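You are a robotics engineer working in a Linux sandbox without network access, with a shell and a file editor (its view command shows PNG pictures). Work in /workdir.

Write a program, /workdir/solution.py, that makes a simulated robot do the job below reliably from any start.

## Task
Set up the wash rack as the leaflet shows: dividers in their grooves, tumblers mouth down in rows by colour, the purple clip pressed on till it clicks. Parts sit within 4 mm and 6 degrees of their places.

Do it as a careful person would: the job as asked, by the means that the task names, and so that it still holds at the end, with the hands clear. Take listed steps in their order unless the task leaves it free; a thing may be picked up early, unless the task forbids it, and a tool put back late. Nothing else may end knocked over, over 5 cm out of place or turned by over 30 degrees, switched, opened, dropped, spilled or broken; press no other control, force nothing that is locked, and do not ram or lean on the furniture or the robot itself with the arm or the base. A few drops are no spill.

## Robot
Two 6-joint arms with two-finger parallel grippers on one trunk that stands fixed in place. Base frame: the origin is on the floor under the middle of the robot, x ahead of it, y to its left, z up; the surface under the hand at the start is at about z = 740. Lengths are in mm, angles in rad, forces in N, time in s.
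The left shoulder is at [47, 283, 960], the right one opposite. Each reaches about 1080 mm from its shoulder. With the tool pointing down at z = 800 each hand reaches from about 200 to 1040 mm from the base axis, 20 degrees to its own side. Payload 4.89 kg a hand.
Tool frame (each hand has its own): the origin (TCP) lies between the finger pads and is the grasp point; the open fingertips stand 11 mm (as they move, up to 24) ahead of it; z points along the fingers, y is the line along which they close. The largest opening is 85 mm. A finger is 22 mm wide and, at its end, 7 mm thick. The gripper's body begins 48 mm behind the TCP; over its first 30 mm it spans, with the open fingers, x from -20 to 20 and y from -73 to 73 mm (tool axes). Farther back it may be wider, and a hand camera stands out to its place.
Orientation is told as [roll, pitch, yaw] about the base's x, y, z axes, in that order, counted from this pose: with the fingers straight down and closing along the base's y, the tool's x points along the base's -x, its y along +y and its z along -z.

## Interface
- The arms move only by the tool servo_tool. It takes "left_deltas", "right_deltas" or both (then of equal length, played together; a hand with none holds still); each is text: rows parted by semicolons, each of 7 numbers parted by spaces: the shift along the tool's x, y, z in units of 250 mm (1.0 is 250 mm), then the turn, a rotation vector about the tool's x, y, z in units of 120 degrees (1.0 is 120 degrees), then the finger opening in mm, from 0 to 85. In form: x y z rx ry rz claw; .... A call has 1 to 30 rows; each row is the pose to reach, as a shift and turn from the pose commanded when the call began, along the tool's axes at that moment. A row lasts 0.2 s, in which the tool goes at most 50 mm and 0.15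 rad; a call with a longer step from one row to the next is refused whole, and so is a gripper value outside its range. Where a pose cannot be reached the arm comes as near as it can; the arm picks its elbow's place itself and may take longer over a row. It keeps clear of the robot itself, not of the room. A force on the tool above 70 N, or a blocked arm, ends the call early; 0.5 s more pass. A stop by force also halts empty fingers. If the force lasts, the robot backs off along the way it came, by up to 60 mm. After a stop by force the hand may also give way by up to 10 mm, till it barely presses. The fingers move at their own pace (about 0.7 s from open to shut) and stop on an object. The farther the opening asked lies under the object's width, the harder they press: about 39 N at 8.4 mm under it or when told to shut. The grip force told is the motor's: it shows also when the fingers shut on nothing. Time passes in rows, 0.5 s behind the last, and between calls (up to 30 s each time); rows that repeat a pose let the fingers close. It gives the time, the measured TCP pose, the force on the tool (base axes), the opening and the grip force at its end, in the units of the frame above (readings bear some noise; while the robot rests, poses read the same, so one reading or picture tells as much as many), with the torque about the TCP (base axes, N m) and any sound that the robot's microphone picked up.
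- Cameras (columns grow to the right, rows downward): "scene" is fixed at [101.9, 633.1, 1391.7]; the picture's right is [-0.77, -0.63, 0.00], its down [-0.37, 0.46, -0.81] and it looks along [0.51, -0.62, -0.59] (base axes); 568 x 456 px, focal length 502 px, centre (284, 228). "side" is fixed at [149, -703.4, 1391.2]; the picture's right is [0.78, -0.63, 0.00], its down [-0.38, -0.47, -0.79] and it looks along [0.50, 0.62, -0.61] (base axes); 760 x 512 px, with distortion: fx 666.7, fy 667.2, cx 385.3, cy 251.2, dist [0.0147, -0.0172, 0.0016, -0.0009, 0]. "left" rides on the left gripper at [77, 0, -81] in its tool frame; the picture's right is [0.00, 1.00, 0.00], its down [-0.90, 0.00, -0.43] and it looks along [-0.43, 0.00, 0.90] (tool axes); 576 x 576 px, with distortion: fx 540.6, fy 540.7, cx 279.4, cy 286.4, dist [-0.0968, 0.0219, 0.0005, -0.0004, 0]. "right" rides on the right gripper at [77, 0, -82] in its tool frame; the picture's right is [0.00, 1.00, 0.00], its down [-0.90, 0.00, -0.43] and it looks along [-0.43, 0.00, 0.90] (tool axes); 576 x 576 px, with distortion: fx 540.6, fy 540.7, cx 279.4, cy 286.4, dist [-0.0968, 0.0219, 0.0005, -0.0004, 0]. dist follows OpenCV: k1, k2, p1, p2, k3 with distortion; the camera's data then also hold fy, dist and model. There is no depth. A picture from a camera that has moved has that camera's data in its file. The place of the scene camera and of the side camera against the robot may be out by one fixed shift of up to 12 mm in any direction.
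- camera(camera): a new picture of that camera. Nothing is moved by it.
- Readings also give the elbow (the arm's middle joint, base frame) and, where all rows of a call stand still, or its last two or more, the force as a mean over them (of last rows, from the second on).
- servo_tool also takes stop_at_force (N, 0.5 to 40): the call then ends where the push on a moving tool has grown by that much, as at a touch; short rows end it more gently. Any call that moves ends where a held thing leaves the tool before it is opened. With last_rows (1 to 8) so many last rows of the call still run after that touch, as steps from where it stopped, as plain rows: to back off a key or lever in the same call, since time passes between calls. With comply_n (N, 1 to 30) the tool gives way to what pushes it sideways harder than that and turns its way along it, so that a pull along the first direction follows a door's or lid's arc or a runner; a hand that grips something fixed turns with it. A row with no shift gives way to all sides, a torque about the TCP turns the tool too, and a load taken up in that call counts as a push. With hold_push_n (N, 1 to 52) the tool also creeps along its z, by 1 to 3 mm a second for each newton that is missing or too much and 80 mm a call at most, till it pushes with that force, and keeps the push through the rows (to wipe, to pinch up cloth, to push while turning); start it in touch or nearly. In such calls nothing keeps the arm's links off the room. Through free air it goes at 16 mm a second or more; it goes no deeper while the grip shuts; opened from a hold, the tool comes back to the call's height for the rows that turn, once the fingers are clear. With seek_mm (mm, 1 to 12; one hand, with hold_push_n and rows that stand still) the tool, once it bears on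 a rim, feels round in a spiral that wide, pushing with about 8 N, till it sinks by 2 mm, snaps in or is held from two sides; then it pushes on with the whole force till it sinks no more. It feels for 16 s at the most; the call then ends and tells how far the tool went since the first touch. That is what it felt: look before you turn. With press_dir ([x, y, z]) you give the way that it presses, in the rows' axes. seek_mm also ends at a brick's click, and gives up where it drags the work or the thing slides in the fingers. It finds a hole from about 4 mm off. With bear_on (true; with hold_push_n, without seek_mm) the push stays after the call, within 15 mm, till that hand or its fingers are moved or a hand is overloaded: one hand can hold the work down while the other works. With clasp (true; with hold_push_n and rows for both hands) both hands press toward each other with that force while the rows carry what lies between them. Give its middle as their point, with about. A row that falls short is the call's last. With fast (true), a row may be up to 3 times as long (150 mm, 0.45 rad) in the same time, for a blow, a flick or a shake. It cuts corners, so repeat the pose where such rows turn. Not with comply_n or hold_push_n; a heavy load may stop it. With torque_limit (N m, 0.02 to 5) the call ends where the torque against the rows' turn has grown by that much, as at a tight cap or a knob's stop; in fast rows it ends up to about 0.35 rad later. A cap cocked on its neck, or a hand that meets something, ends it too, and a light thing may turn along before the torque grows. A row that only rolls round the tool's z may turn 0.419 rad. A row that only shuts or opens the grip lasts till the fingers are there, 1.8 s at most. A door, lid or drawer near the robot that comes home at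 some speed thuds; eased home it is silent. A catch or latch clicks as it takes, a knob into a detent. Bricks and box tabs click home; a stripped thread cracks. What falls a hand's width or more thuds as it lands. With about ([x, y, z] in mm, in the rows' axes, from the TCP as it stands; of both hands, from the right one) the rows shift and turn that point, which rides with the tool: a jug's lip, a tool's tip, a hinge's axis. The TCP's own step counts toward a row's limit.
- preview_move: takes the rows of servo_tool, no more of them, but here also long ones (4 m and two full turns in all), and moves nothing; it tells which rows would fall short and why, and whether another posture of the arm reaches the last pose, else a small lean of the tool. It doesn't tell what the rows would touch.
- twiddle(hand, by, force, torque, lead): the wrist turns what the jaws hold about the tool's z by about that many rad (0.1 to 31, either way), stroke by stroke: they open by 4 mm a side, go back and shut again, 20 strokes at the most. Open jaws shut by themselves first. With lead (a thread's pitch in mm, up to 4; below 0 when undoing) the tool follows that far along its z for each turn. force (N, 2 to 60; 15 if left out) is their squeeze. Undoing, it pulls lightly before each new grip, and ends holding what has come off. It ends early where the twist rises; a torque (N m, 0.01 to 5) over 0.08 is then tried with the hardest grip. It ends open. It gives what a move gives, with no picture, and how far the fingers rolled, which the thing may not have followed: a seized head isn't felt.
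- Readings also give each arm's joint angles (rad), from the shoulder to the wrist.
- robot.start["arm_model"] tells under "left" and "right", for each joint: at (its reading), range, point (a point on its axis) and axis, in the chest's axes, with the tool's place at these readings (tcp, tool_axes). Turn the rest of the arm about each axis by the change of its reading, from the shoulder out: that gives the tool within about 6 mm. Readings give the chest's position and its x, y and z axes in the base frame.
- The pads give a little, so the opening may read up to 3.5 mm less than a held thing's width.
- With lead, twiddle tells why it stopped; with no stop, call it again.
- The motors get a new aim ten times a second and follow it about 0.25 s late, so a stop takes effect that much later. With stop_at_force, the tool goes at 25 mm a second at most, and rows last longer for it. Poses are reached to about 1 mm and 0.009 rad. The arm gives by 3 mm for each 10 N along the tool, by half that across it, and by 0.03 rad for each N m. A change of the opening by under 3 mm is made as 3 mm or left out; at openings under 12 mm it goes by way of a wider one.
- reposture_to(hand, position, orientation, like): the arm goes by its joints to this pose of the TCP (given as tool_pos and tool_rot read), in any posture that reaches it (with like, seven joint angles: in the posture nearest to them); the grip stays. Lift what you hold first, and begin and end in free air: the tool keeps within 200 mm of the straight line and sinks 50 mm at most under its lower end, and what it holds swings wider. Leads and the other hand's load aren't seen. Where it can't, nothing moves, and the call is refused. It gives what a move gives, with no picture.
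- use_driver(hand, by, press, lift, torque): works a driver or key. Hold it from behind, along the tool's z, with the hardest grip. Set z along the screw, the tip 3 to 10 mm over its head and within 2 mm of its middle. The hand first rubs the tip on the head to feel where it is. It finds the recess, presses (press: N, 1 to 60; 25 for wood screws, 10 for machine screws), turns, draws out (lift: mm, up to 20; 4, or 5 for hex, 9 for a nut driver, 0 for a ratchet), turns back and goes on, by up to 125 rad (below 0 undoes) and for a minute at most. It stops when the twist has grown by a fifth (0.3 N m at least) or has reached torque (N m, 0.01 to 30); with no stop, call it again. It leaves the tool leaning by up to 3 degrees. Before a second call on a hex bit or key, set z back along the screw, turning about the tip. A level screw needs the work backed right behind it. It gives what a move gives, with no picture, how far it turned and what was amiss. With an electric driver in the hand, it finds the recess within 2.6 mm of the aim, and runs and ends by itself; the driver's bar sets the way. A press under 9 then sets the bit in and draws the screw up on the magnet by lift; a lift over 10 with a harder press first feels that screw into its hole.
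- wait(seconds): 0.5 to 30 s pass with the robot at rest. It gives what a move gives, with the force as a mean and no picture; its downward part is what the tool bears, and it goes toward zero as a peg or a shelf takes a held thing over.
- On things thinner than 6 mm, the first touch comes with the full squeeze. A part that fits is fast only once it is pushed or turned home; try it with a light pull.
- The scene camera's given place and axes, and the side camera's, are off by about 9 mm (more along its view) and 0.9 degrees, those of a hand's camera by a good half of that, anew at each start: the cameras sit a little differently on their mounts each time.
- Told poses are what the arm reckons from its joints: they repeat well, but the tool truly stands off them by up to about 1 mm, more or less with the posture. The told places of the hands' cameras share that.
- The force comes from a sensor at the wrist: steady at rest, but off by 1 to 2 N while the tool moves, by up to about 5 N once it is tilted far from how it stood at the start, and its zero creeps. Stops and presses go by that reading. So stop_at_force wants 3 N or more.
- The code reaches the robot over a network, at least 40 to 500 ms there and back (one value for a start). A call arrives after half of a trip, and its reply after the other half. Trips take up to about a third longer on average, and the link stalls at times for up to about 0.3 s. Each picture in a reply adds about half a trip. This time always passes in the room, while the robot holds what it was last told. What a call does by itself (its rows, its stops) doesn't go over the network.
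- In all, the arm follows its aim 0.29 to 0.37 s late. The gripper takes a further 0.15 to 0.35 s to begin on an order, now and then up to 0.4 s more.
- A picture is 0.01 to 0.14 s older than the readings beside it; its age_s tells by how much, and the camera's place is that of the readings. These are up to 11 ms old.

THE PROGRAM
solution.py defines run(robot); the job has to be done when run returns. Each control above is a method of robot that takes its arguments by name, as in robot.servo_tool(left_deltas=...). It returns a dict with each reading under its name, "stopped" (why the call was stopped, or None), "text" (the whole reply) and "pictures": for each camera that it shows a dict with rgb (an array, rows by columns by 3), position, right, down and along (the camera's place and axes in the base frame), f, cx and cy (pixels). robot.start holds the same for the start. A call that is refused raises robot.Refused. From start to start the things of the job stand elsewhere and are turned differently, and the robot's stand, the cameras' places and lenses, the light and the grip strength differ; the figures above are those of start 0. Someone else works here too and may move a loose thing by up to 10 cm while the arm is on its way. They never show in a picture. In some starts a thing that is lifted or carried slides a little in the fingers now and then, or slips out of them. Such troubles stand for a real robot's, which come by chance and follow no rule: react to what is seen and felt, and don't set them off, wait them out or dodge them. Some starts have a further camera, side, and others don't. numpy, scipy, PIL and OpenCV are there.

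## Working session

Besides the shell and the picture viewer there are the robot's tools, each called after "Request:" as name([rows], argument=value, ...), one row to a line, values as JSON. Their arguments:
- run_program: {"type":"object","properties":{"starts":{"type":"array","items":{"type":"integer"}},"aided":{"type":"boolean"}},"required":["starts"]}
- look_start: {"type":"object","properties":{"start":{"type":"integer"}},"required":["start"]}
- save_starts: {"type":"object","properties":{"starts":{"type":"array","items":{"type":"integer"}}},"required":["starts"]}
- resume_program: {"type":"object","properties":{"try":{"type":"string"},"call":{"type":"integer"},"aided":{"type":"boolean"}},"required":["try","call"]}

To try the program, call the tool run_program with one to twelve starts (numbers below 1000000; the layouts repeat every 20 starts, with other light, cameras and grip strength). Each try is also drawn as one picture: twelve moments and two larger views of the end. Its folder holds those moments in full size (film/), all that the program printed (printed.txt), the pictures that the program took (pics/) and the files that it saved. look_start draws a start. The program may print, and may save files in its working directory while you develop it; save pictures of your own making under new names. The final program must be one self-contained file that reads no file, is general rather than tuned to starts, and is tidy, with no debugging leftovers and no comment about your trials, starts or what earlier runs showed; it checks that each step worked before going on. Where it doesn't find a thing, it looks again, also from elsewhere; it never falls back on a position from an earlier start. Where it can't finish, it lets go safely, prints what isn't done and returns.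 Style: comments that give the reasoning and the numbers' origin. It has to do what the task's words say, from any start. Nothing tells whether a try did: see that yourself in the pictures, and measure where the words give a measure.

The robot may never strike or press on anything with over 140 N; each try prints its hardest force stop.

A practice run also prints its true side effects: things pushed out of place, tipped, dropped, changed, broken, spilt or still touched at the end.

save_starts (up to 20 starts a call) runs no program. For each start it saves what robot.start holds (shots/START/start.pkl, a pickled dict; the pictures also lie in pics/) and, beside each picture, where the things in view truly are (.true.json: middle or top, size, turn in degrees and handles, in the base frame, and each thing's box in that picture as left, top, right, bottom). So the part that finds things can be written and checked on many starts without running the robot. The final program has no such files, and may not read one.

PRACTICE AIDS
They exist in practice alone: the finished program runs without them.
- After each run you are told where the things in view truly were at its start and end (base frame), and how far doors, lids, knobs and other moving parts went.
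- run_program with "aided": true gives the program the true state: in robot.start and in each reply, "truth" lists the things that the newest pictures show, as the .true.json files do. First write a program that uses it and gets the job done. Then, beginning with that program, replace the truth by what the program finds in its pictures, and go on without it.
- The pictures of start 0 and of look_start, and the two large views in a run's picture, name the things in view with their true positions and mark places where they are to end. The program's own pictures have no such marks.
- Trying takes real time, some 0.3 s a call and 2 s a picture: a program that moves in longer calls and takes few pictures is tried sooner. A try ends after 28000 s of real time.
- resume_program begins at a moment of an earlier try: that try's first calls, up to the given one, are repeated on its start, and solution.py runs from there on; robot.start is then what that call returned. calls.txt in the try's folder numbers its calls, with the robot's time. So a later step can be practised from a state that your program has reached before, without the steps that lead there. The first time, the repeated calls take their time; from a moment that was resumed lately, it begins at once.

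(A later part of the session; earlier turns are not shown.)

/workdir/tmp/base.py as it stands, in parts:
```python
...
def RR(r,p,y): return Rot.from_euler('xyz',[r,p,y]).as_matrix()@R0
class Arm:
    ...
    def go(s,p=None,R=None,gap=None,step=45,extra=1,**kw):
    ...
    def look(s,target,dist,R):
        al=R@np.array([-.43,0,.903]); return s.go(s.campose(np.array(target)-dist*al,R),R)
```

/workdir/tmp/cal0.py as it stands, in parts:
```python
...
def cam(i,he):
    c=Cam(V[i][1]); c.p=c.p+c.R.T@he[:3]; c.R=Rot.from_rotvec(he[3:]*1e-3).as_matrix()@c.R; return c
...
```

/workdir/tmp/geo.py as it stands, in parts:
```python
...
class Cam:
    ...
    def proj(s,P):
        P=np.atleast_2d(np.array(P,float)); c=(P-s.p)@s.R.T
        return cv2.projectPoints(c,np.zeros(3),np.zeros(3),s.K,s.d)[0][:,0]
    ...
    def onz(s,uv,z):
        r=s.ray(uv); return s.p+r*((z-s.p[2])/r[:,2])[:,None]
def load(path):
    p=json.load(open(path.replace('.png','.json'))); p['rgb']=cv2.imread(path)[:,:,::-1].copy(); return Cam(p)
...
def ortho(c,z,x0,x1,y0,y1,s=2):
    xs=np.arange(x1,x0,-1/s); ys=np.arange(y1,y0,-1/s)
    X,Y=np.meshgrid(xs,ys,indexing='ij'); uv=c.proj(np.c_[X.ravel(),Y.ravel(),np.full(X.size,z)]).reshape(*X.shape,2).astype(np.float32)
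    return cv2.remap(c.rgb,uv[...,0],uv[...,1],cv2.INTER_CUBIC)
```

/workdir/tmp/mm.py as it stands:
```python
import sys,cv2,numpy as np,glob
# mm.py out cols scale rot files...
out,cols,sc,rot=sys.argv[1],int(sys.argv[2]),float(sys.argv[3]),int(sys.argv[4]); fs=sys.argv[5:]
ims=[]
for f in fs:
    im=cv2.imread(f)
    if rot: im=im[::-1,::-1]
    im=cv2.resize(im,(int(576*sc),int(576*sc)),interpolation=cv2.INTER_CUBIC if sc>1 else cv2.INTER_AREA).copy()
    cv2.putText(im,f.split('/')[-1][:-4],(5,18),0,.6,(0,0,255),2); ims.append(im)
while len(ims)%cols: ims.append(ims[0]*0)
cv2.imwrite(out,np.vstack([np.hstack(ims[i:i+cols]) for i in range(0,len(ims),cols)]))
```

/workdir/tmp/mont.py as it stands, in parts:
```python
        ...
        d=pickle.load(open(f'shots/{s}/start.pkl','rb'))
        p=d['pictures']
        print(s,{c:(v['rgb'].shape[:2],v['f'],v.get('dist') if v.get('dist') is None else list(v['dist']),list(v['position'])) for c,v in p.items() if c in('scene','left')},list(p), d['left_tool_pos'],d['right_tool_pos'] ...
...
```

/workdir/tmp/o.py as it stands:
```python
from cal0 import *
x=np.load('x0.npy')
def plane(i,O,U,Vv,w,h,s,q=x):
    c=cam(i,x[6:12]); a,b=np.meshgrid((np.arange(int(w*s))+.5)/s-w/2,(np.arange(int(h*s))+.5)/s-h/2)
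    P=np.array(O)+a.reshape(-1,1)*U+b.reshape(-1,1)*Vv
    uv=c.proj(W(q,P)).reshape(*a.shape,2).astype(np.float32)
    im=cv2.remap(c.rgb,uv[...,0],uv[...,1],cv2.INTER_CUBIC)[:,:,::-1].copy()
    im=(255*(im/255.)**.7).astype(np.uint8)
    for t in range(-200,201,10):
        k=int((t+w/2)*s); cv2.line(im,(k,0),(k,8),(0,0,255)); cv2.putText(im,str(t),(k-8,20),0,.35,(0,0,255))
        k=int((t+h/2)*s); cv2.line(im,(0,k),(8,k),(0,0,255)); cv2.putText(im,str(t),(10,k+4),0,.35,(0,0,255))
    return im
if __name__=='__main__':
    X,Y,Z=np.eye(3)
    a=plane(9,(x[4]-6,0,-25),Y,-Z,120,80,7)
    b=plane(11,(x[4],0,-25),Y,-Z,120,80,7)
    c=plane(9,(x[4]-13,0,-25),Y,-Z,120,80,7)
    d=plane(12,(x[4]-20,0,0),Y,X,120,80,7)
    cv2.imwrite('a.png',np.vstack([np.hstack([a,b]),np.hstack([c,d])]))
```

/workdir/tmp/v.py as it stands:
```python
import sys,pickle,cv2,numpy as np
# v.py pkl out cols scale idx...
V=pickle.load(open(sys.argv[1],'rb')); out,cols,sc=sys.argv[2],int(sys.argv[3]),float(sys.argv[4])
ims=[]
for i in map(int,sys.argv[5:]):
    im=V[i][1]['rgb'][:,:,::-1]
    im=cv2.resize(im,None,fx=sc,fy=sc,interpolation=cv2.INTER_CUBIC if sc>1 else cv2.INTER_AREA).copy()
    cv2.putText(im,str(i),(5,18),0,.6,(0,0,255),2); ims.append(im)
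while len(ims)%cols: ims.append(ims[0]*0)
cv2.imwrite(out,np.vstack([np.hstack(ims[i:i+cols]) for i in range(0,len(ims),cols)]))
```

View /workdir/tmp/a.png

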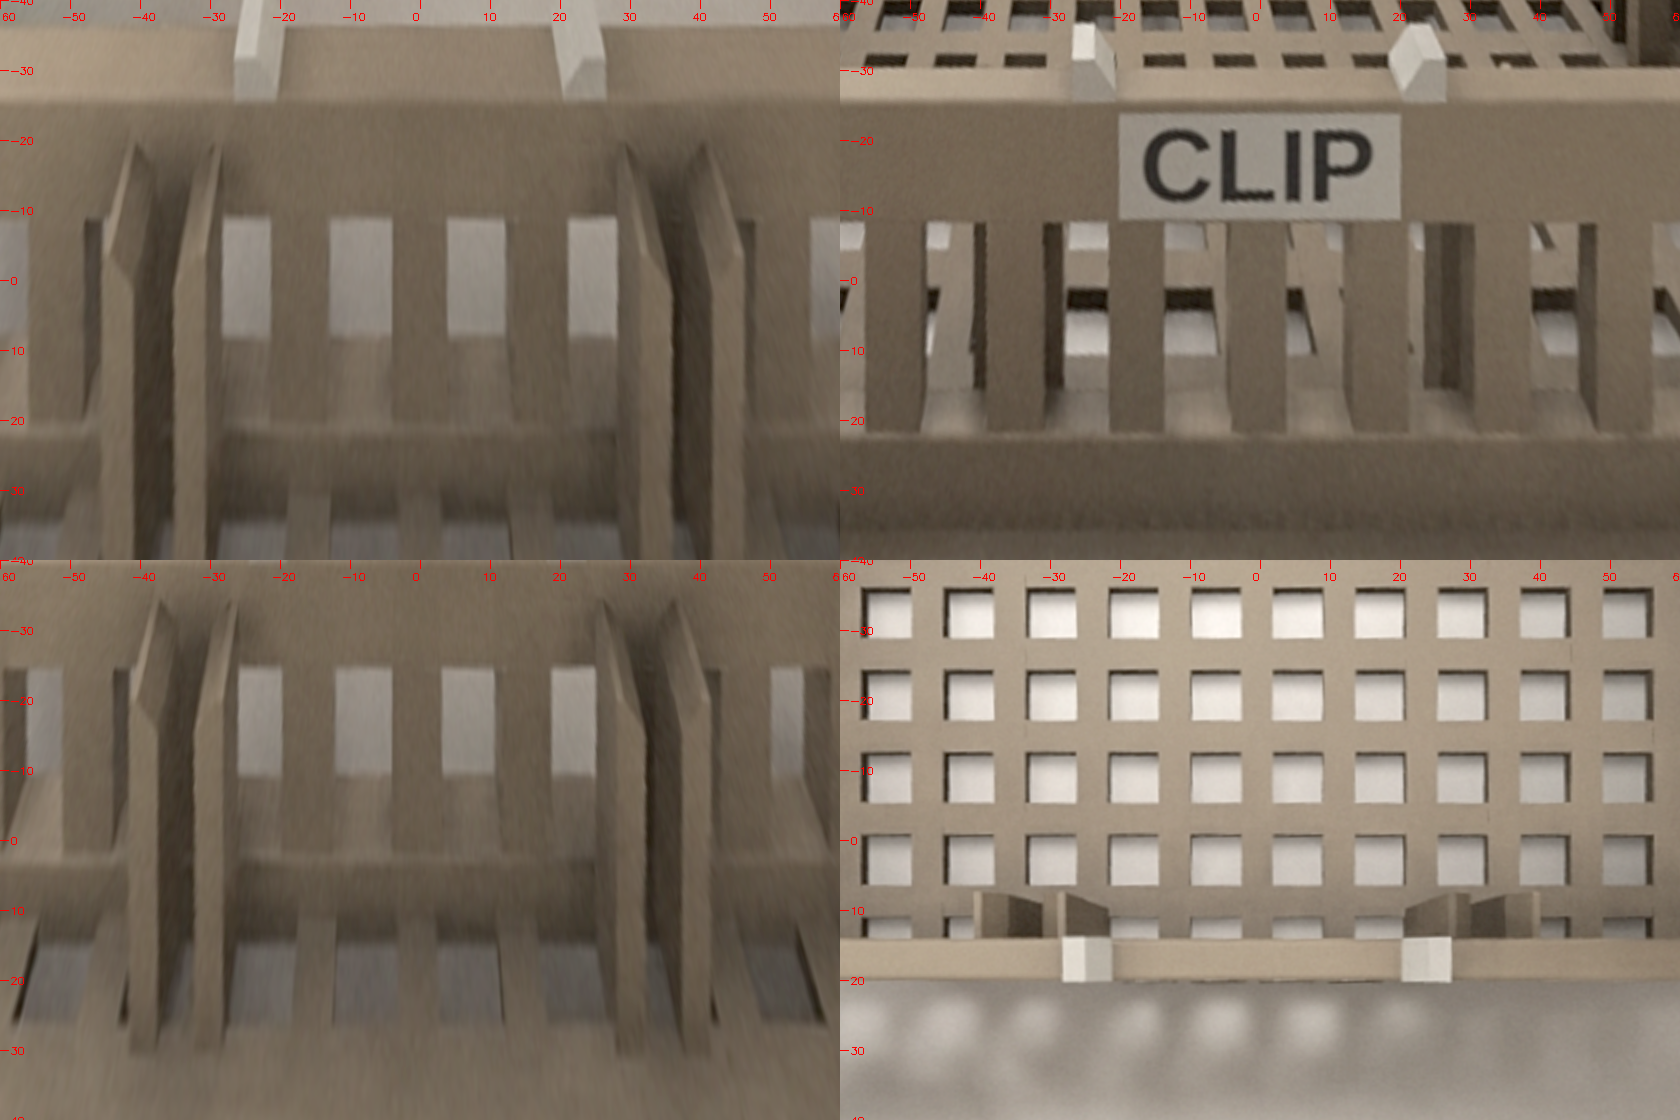

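```bash
cd /workdir/tmp; cat > o2.py <<'E'
from o import *
he=x[6:12]
def T(n,*o): 
    P,r=tri([(cam(i,he),u) for i,u in o]); print(n,P,np.abs(r).max()); return P
X,Y,Z=np.eye(3)
# divider corner picks
a=T('Y1 a',(19,(121,123)),(20,(1087-576,750-576)),(21,(1284-1152,982-576)))
b=T('Y1 b',(19,(161,441)),(20,(612-576,754-576)),(21,(1604-1152,981-576)))
c=T('B2 a',(19,(424,123)),(20,(1019-576,967-576)),(21,(1214-1152,781-576)))
d=T('B2 b',(19,(391,441)),(20,(689-576,969-576)),(21,(1674-1152,779-576)))
print(np.linalg.norm(a-b),np.linalg.norm(c-d),np.linalg.norm(a-c))
u=(b-a);yaw=np.arctan2(u[1],u[0]); q=[*((a+b)/2)[:2],yaw,0]
A=plane(20,(0,-2,770),X,-Z,230,80,6,q); 
q2=[*((c+d)/2)[:2],yaw,0]
B=plane(21,(0,2,770),X,-Z,230,80,6,q2)
C=plane(7,(0,0,746-x[3]),Y,X,230,60,6)
cv2.imwrite('a.png',np.vstack([A,B,C]))
k1=T('clip',(15,(230,194)),(16,(952-576,246)),(17,(1380-1152,225)))
k2=T('clip',(15,(247,317)),(16,(816-576,254)),(17,(1402-1152,309)))
k3=T('clip',(15,(359,305)),(16,(833-576,328)),(17,(1510-1152,301)))
k4=T('clip',(15,(354,184)),(16,(950-576,322)),(17,(1511-1152,219)))
k5=T('clip low',(15,(234,183)),(16,(948-576,218)),(17,(1382-1152,192)))
u=k2-k1; q=[*((k1+k2+k3+k4)/4)[:2],np.arctan2(u[1],u[0]),0];print(q,np.linalg.norm(u),np.linalg.norm(k3-k2))
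A=plane(17,(-20,0,750),Y,-Z,50,30,12,q);B=plane(16,(0,-17,750),X,-Z,50,30,12,q);C=plane(15,(0,0,k1[2]),Y,X,50,50,12,q);D=plane(18,(0,17,750),X,-Z,50,50,12,q)
cv2.imwrite('b.png',np.vstack([np.hstack([A,B]),np.hstack([C,D])]))
E
python3 o2.py
```

```text
Y1 a [602.37 228.21 795.93] 1.0
Y1 b [798.75 274.02 796.25] 1.0
B2 a [568.17 375.29 796.1 ] 0.9
B2 b [764.28 421.13 796.88] 1.0
201.6543682419882 201.4045458521096 151.0070723234927
clip [507.61 246.96 752.7 ] 0.4
clip [547.56 250.84 753.03] 1.5
clip [543.44 286.3  752.83] 0.8
clip [504.13 282.15 753.45] 0.8
clip low [507.47 246.94 740.28] 0.4
[np.float64(525.6850282621028), np.float64(266.5623633606787), np.float64(0.09674767978234901), 0] 40.13180009129487 35.69507007451352
```

View /workdir/tmp/a.png

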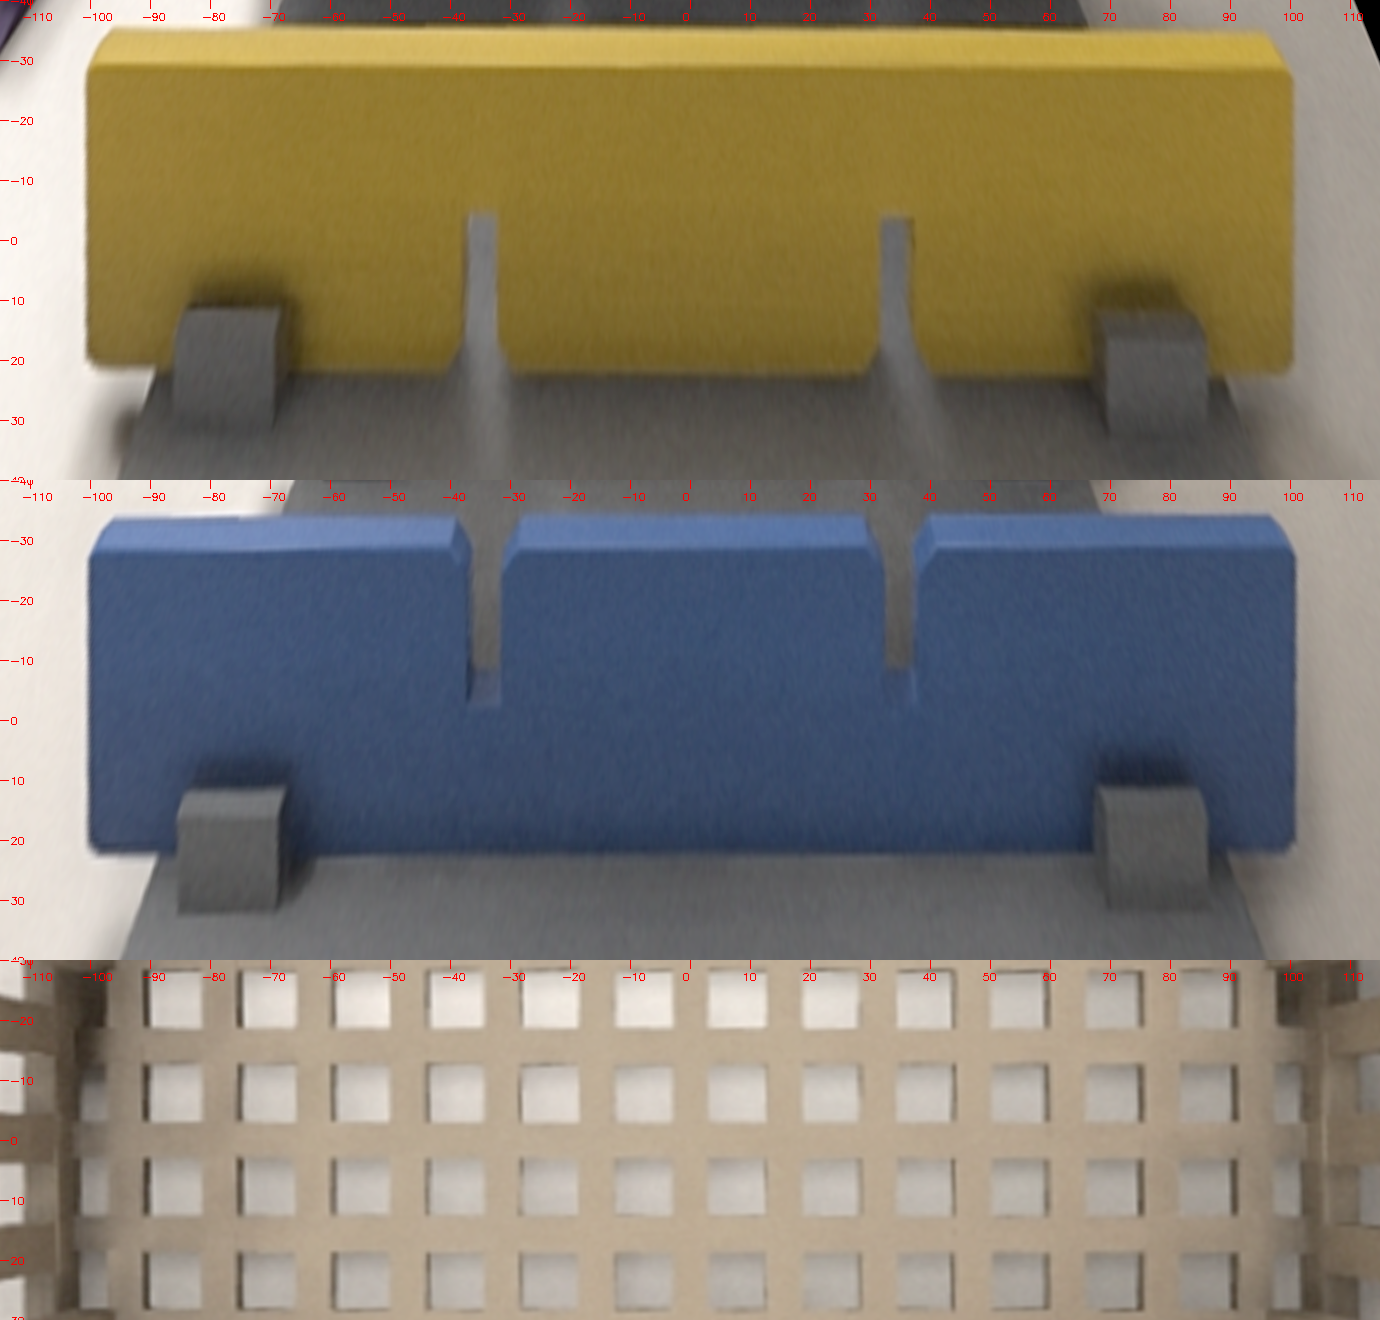

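View /workdir/tmp/b.png

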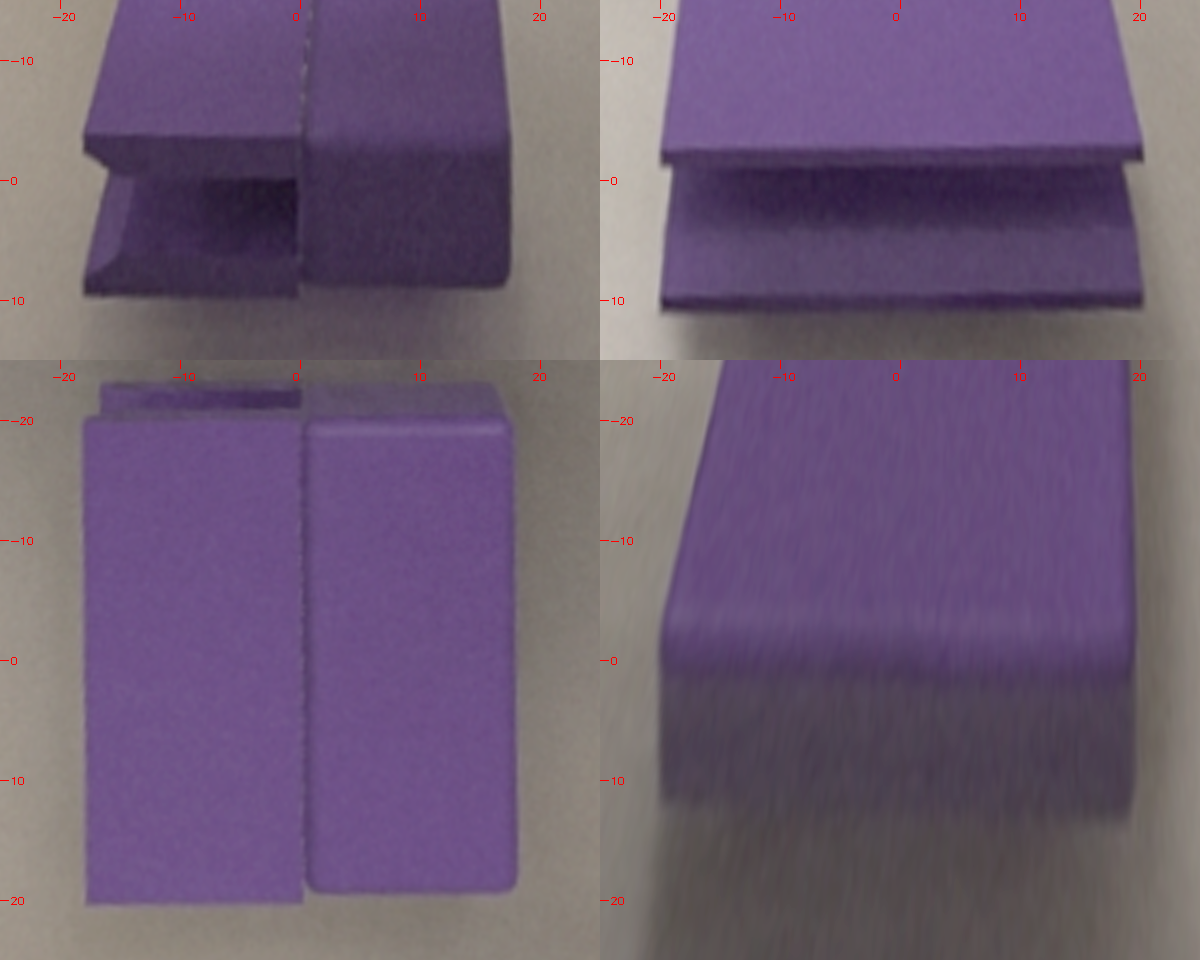

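```bash
cd /workdir/tmp; cat > clips.py <<'E'
from geo import *
rows=[]
for s in range(20):
    d=pickle.load(open(f'../shots/{s}/start.pkl','rb')); ims=[];pp=[]
    for n in ('scene','side','left'):
        im=np.zeros((150,150,3),np.uint8)
        if n in d['pictures']:
            c=Cam(d['pictures'][n]); h=cv2.cvtColor(c.rgb,cv2.COLOR_RGB2HSV)
            m=((h[...,0]>125)&(h[...,0]<150)&(h[...,1]>90)&(h[...,2]>30)).astype(np.uint8)
            k,l,st,ce=cv2.connectedComponentsWithStats(m)
            for j in np.argsort(-st[1:,4])+1:
                P=c.onz(ce[j],750)[0]
                if st[j,4]>40 and P[0]<800 and P[1]>50:
                    r=int(35*c.K[0,0]/np.linalg.norm(P-c.p))+2
                    im=cv2.resize(cv2.getRectSubPix(c.rgb,(2*r,2*r),tuple(map(float,ce[j]))),(150,150),interpolation=cv2.INTER_CUBIC)[:,:,::-1].copy(); pp.append(P[:2].round()); break
        cv2.putText(im,str(s),(3,15),0,.5,(0,0,255),2); ims.append(im)
    print(s,*pp)
    rows.append(np.hstack(ims))
cv2.imwrite('a.png',np.vstack([np.hstack(rows[i:i+4]) for i in range(0,20,4)]))
# overhead views
ims=[]
for s in range(20):
    d=pickle.load(open(f'../shots/{s}/start.pkl','rb')); P=d['pictures']
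    c=Cam(P['side'] if 'side' in P else P['scene']); im=ortho(c,750,350,1150,-650,650,.34)[:,:,::-1].copy(); cv2.putText(im,str(s),(3,15),0,.5,(0,0,255),2)
    for X in range(400,1151,100):
        for Y in range(-600,601,100): cv2.circle(im,(int((650-Y)*.34),int((1150-X)*.34)),1,(0,0,255) if Y==0 or X==600 else (255,0,0),-1)
    ims.append(im)
cv2.imwrite('b.png',np.vstack([np.hstack(ims[i:i+4]) for i in range(0,20,4)]))
E
python3 clips.py
```

```text
0 [519. 270.] [553. 291.] [525. 270.]
1 [603. 231.] [583. 225.] [584. 229.]
2 [516. 160.] [517. 193.] [531. 186.]
3 [591. 293.] [573. 276.]
4 [618. 383.] [625. 393.] [617. 383.]
5 [492. 394.]
6 [681. 361.] [675. 358.] [666. 363.]
7 [689. 348.] [672. 347.] [683. 339.]
8 [583. 270.] [580. 297.] [557. 273.]
9 [523. 289.] [536. 271.] [533. 260.]
10 [614. 335.] [613. 342.] [603. 326.]
11 [619. 253.] [621. 255.] [636. 244.]
12 [491. 299.] [502. 264.] [471. 263.]
13 [549. 139.] [520. 157.]
14 [577. 304.] [591. 306.] [585. 313.]
15 [480. 150.] [496. 181.] [495. 167.]
16 [563. 399.] [547. 406.] [555. 404.]
17 [596. 188.] [607. 180.] [612. 187.]
18 [525. 151.] [518. 186.] [511. 159.]
19 [508. 204.] [508. 192.] [528. 214.]
```

View /workdir/tmp/a.png

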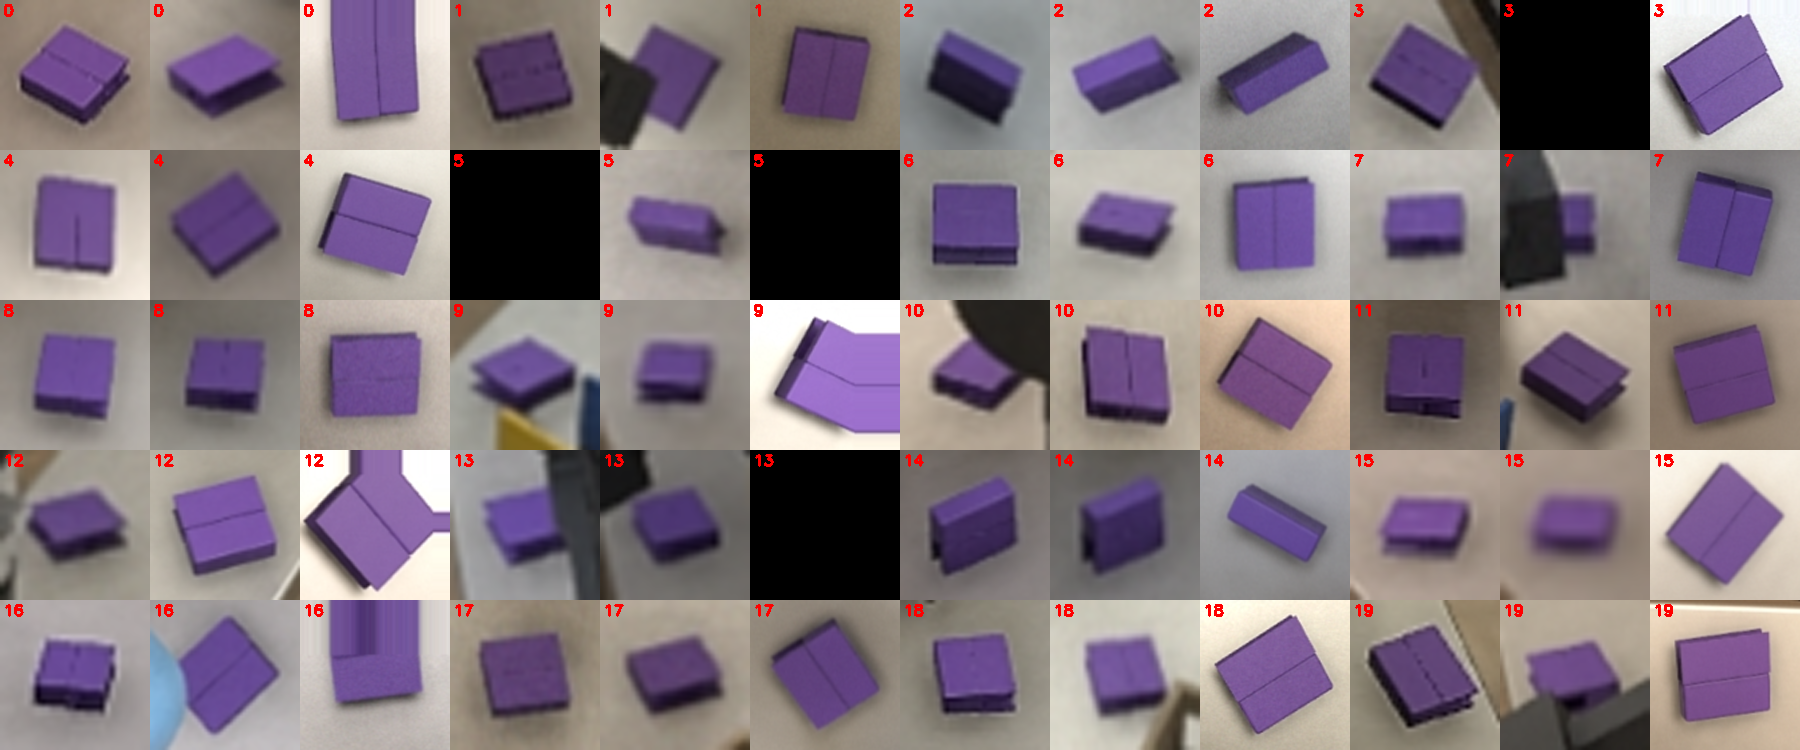

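View /workdir/tmp/b.png

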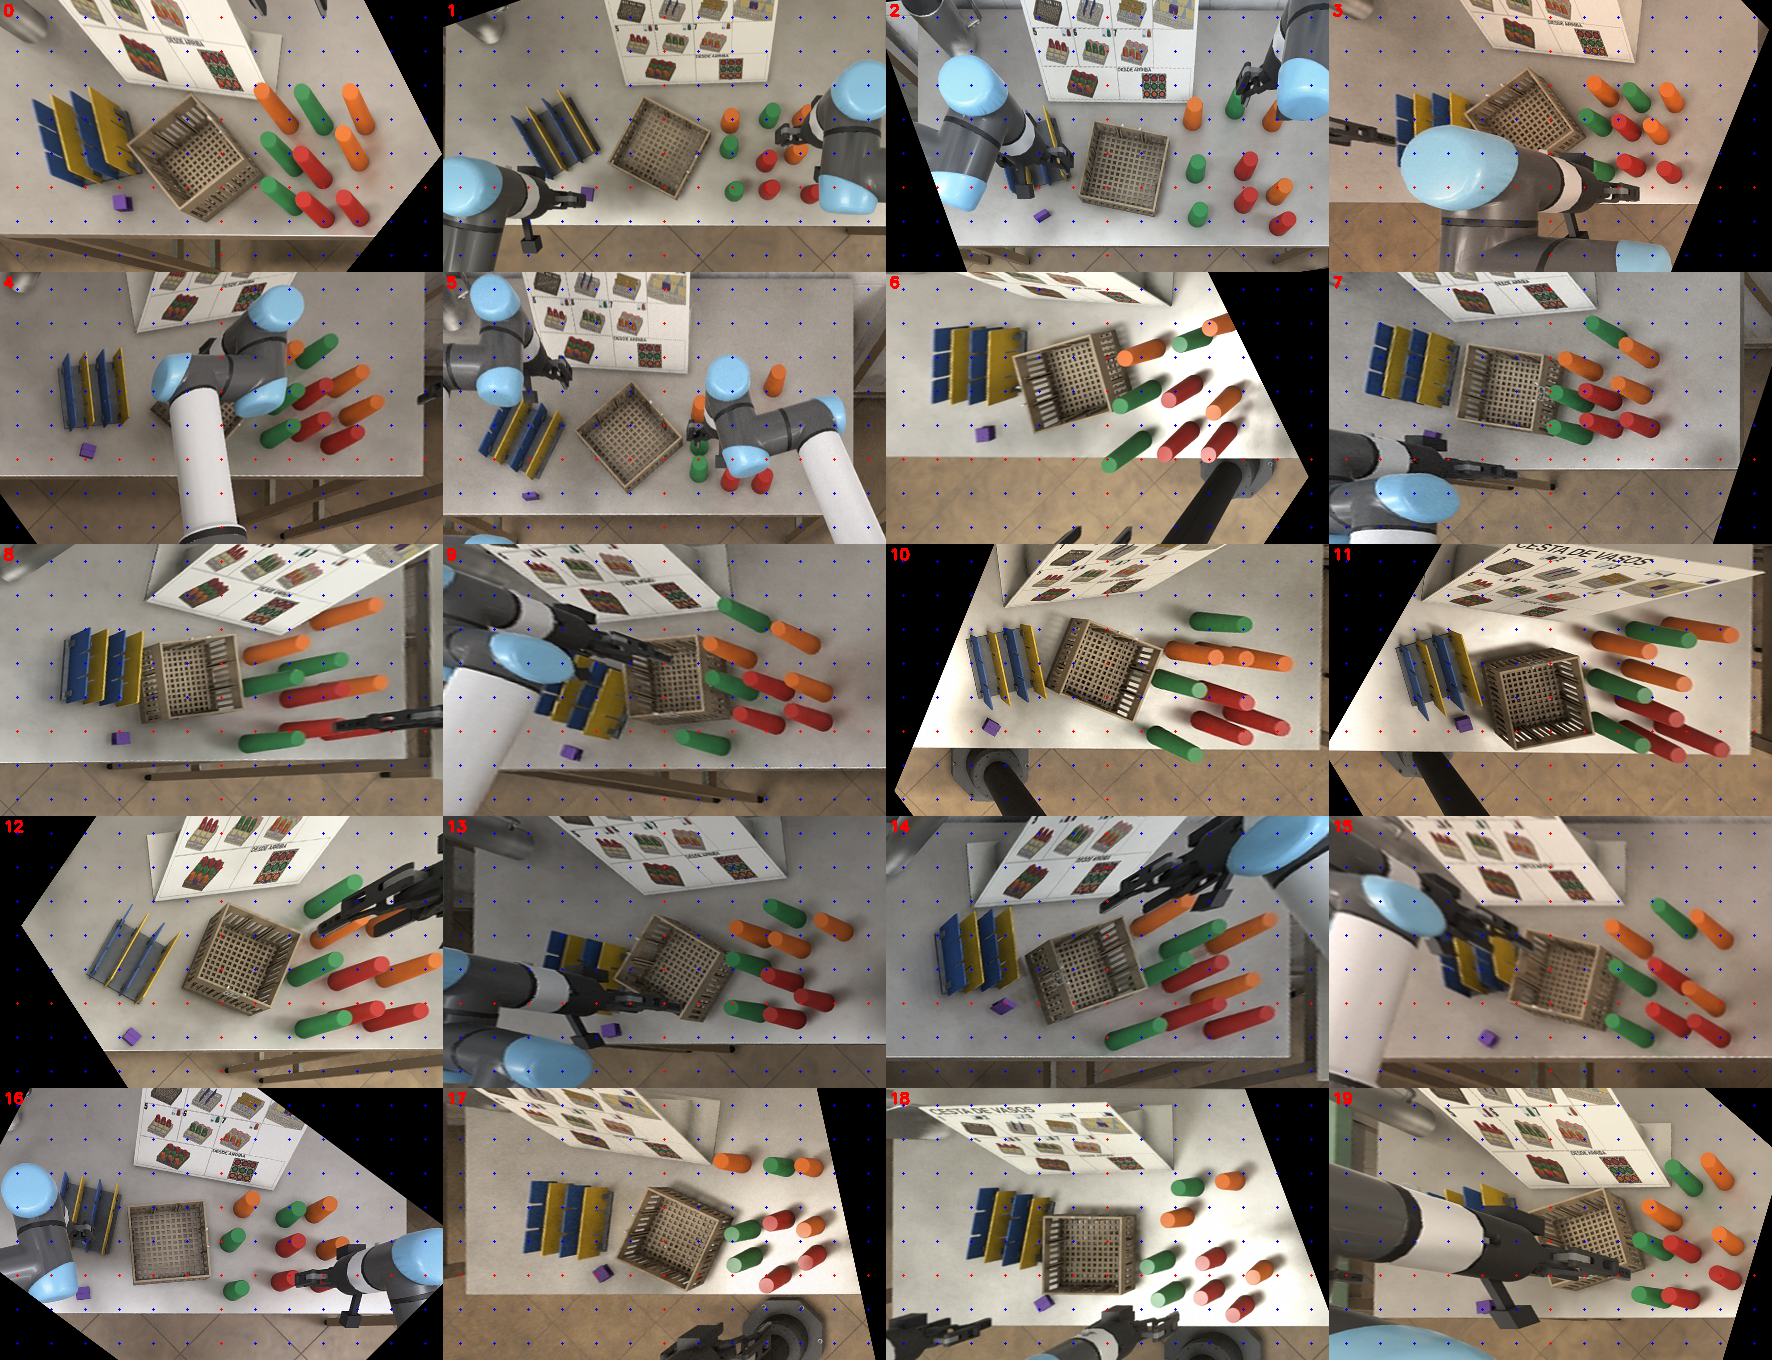

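```bash
cd /workdir
cat tmp/base.py > solution.py; cat >> solution.py <<'E'
def run(robot):
    L=Arm(robot,'left',robot.start); Q=Arm(robot,'right',robot.start)
    out=[]
    def shot(A,t,d,yaw,pitch=0.):
        R=Rot.from_euler('z',yaw).as_matrix()@RR(0,pitch,0)
        r=A.look(t,d,R); snap(A)
    def snap(A):
        r=robot.wait(seconds=.5); c=robot.camera(camera=A.h); print(len(out),A.p,r[A.h+'_tool_rot'],r['left_tool_pos'],r['left_finger_gap'])
        out.append((r,c['pictures'][A.h]))
    L.go((550,400,1100))
    for y in (-1.6,0,1.6): shot(Q,(628,16,760),340,y)
    shot(Q,(628,16,760),240,.5,.2)
    Q.go(Q.p+[0,0,100])
    for y,p in ((0,0),(1.6,-.3),(-1.6,-.3)): shot(Q,(620,-300,780),300,y,p)
    Q.go((550,-300,1050),RR(0,0,0))
    L.go((550,130,1000),RR(0,0,0))
    shot(Q,(550,130,1080),380,1.57,-1.0)
    L.go(R=RR(0,0,1.57)); snap(Q)
    for g in (55,30,0):
        L.go(gap=g,extra=5); snap(Q)
    Q.go((550,-350,1050),RR(0,0,0))
    L.go((500,400,800),RR(0,0,0))
    r=L.go((500,400,750),stop_at_force=4,step=5); print(r['text'])
    L.go(L.p+[0,0,30],gap=85,extra=4)
    r=L.go((500,400,740),stop_at_force=4,step=5); print(r['text'])
    L.go(L.p+[0,0,30])
    print(robot.preview_move(left_deltas='-3 0 0 0 0 0 85')['text'])
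    pickle.dump(out,open('views.pkl','wb'))
E
```

```text
(no output)
```

Request:
run_program(starts=[0])

```text
start 0: the program ran to its end; ended at 84 s after 47 calls; force stops 0; side effects: none; picture: runs/006_start0/film.png
truly, at the start (base frame, mm): 
truly, at the end (base frame, mm): 
5.3
10 [ 549.7 -137.4 1149.3] [0.003, -1.004, 1.569] [549.6, 129.9, 999.7] 30.4
11 [ 549.7 -137.4 1149.3] [0.003, -1.004, 1.569] [549.6, 129.9, 999.7] 0.0
STOP stopped in row 10 (left hand): the force on the tool changed by as much as was asked; the commanded pose now lies on the row's line, as far along as the tool got
time_s: 77.8
left_tool_pos: [500.2, 400.2, 764.2]
left_tool_rot: [0.0, -0.002, 0.005]
left_force: [0.4, -0.4, 0.9]
left_ft_torque: [0.06, 0.04, 0.02]
left_finger_gap: 0.0
left_grasp_force: 28.0
left_joint angles: [-0.265, 0.354, 0.0, 2.334, 2.691, 1.569, -0.26]
left_elbow: [203.9, 451.9, 1358.0]
right_tool_pos: [549.8, -350.6, 1050.4]
right_tool_rot: [-0.003, -0.005, 0.002]
right_force: [-0.3, 0.3, -0.1]
right_ft_torque: [-0.03, -0.05, 0.02]
right_finger_gap: 85.0
right_grasp_force: 0.1
right_joint angles: [-0.131, -0.014, 0.0, 1.824, 1.815, 1.574, -0.133]
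right_elbow: [55.1, -412.0, 1385.0]
left joints allow a turn about the tool's z of: [2.793, -3.316]
chest position: [-0.0, 0.0, 960.0]
chest axes: [[1.0, 0.0, 0.0], [0.0, 1.0, 0.0], [0.0, 0.0, 1.0]]
stopped in row 10 (left hand): the force on the tool changed by as much as was asked; the commanded pose now lies on the row's line, as far along as the tool got
STOP stopped in row 11 (left hand): the force on the tool changed by as much as was asked; the commanded pose now lies on the row's line, as far along as the tool got
time_s: 82.7
left_tool_pos: [500.4, 400.5, 750.9]
left_tool_rot: [-0.002, 0.0, 0.005]
left_force: [0.2, -1.4, 1.4]
left_ft_torque: [0.13, -0.01, 0.0]
left_finger_gap: 85.0
left_grasp_force: 0.4
left_joint angles: [-0.265, 0.394, 0.0, 2.337, 2.731, 1.569, -0.26]
left_elbow: [219.0, 455.9, 1351.9]
right_tool_pos: [549.8, -350.6, 1050.4]
right_tool_rot: [-0.003, -0.005, 0.002]
right_force: [0.3, 0.7, 0.3]
right_ft_torque: [-0.09, 0.04, 0.01]
right_finger_gap: 85.0
right_grasp_force: 0.0
right_joint angles: [-0.131, -0.014, 0.0, 1.824, 1.815, 1.574, -0.133]
right_elbow: [55.1, -412.0, 1385.0]
left joints allow a turn about the tool's z of: [2.793, -3.316]
chest position: [-0.0, 0.0, 960.0]
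chest axes: [[1.0, 0.0, 0.0], [0.0, 1.0, 0.0], [0.0, 0.0, 1.0]]
stopped in row 11 (left hand): the force on the tool changed by as much as was asked; the commanded pose now lies on the row's line, as far along as the tool got
left hand would fall short: row 1 (row 1: joint 3 at its end (1 is at the shoulder); short by 265.0 mm and 0.0 rad; no clear posture reaches the last pose from here)
```

```bash
cd /workdir/tmp; cat > g.py <<'E'
from geo import *
import cal0
from cal0 import Rot
from scipy.optimize import least_squares
V=pickle.load(open('../runs/006_start0/views.pkl','rb'))
ims=[]
for i,(U,off) in zip((7,8,9,11),(([1,0,0],0),([1,0,0],0),([1,0,0],0),([1,0,0],0))):
    c=Cam(V[i][1]); p=np.array(V[i][0]['left_tool_pos']); s=1.7
    a,b=np.meshgrid(np.arange(-130,130,1/s),np.arange(290,-40,-1/s))
    uv=c.proj(p+a.reshape(-1,1)*U+b.reshape(-1,1)*[0,0,1]).reshape(*a.shape,2).astype(np.float32)
    im=cv2.remap(c.rgb,uv[...,0],uv[...,1],cv2.INTER_CUBIC)[:,:,::-1]; im=(255*(im/255.)**.55).astype(np.uint8).copy()
    for t in range(-120,121,20): k=int((t+130)*s); cv2.line(im,(k,0),(k,600),(0,0,255) if t==0 else (255,200,100)); cv2.putText(im,str(t),(k-12,550),0,.35,(0,0,255))
    for t in range(-40,290,20): k=int((290-t)*s); cv2.line(im,(0,k),(600,k),(0,0,255) if t==0 else (255,200,100)); cv2.putText(im,str(t),(2,k),0,.35,(0,0,255))
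    ims.append(im)
cv2.imwrite('a.png',np.hstack(ims))
E
python3 g.py; python3 v.py ../runs/006_start0/views.pkl b.png 3 1 4 5 6
```

```text
(no output)
```

View /workdir/tmp/a.png

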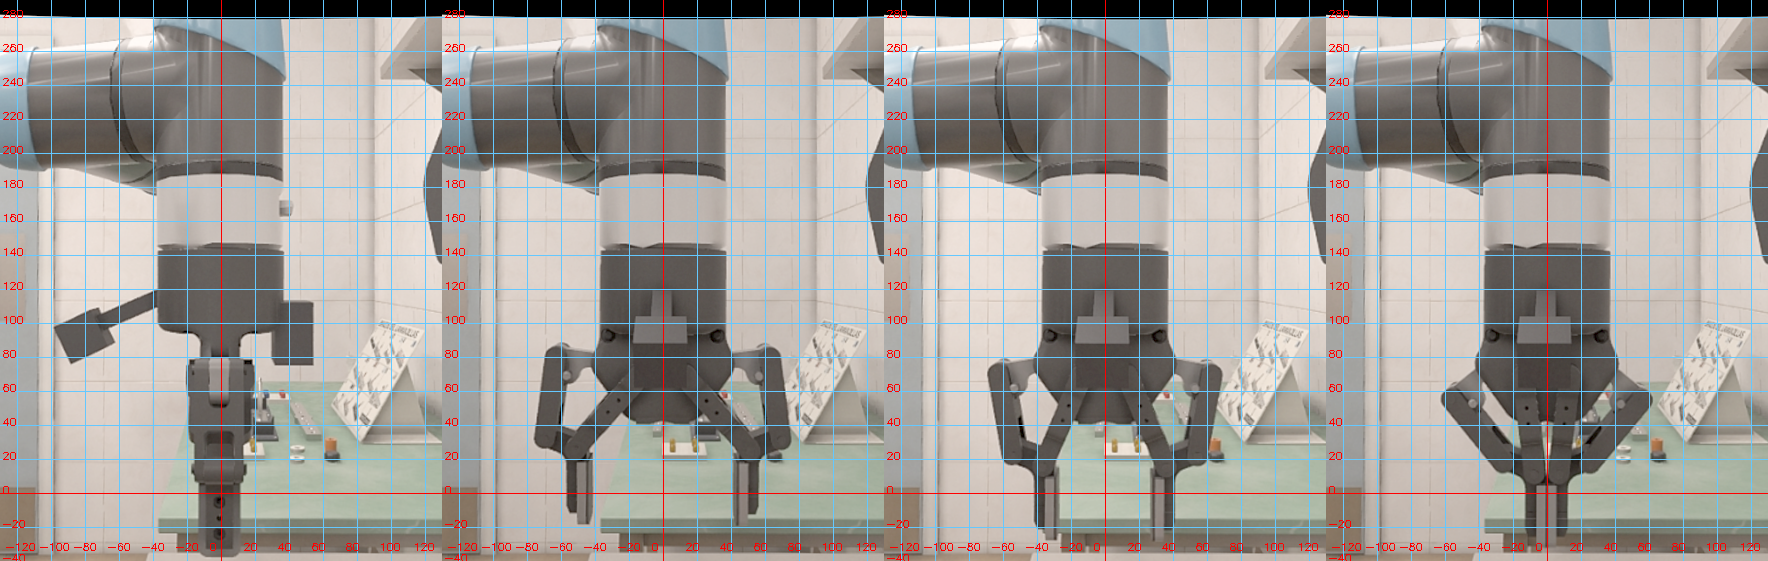

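View /workdir/tmp/b.png

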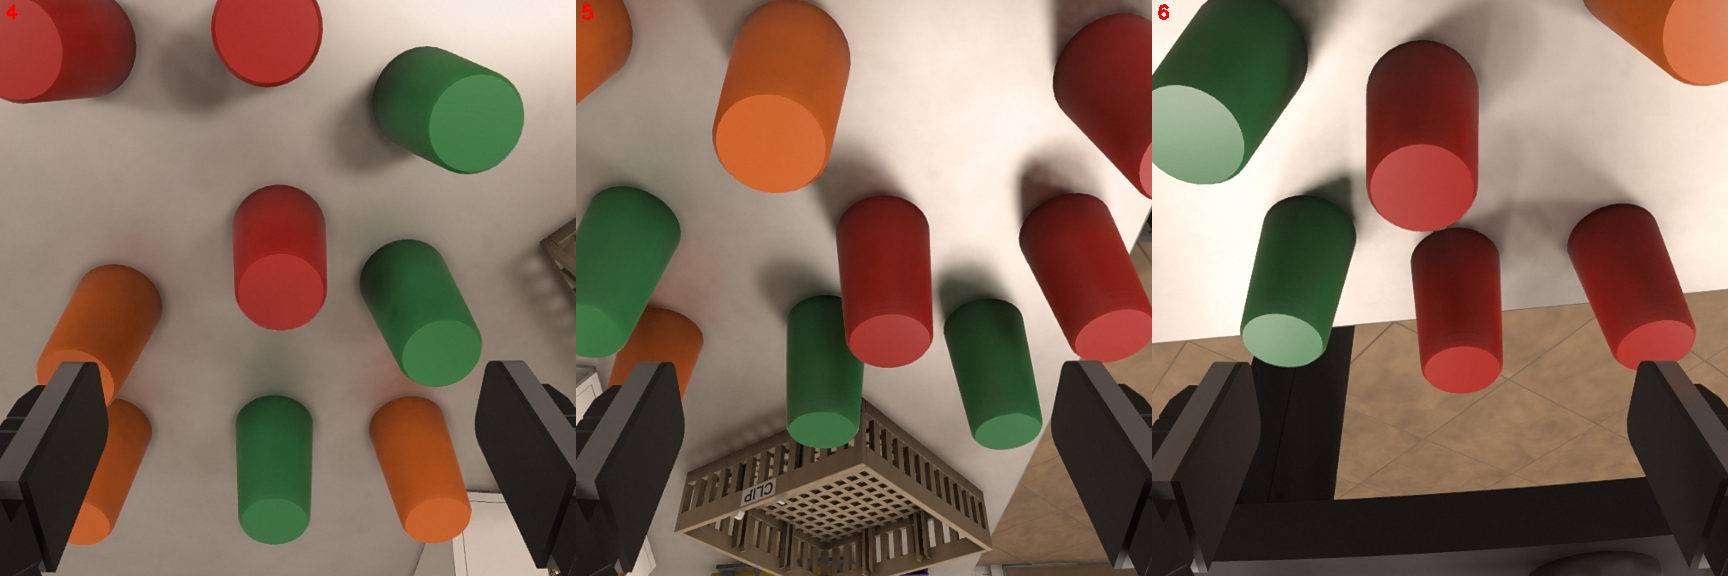

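```bash
cd /workdir
cat tmp/base.py > solution.py; cat >> solution.py <<'E'
def run(robot):
    L=Arm(robot,'left',robot.start); Q=Arm(robot,'right',robot.start)
    out=[]
    def snap(A):
        c=robot.camera(camera=A.h); out.append((A.r,c['pictures'][A.h]))
    Q.go((530,-250,1220),RR(0,0,0)); snap(Q)
    L.go((530,280,1220),RR(0,0,0)); snap(L)
    Q.go((500,-450,1220),RR(0,0,0))
    L.go((580,60,1150),RR(0,0,0)); snap(L)
    pickle.dump(out,open('views.pkl','wb'))
E
```

```text
(no output)
```

Request:
run_program(starts=[0,1,2,3,4,5,6,7,8,9])

```text
start 0: the program ran to its end; ended at 10 s after 7 calls; force stops 0; side effects: none; picture: runs/007_start0/film.png
truly, at the start (base frame, mm): 
truly, at the end (base frame, mm):

start 1: the program ran to its end; ended at 8 s after 7 calls; force stops 0; side effects: none; picture: runs/007_start1/film.png
truly, at the start (base frame, mm): 
truly, at the end (base frame, mm):

start 2: the program ran to its end; ended at 13 s after 7 calls; force stops 0; side effects: none; picture: runs/007_start2/film.png
truly, at the start (base frame, mm): 
truly, at the end (base frame, mm):

start 3: the program ran to its end; ended at 9 s after 7 calls; force stops 0; side effects: none; picture: runs/007_start3/film.png
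truly, at the start (base frame, mm): 
truly, at the end (base frame, mm):

start 4: the program ran to its end; ended at 8 s after 7 calls; force stops 0; side effects: none; picture: runs/007_start4/film.png
truly, at the start (base frame, mm): 
truly, at the end (base frame, mm):

start 5: the program ran to its end; ended at 9 s after 7 calls; force stops 0; side effects: none; picture: runs/007_start5/film.png
truly, at the start (base frame, mm): 
truly, at the end (base frame, mm):

start 6: the program ran to its end; ended at 9 s after 7 calls; force stops 0; side effects: none; picture: runs/007_start6/film.png
truly, at the start (base frame, mm): 
truly, at the end (base frame, mm):

start 7: the program ran to its end; ended at 9 s after 7 calls; force stops 0; side effects: none; picture: runs/007_start7/film.png
truly, at the start (base frame, mm): 
truly, at the end (base frame, mm):

start 8: the program ran to its end; ended at 11 s after 7 calls; force stops 0; side effects: none; picture: runs/007_start8/film.png
truly, at the start (base frame, mm): 
truly, at the end (base frame, mm):

start 9: the program ran to its end; ended at 11 s after 7 calls; force stops 0; side effects: none; picture: runs/007_start9/film.png
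truly, at the start (base frame, mm): 
truly, at the end (base frame, mm):
```

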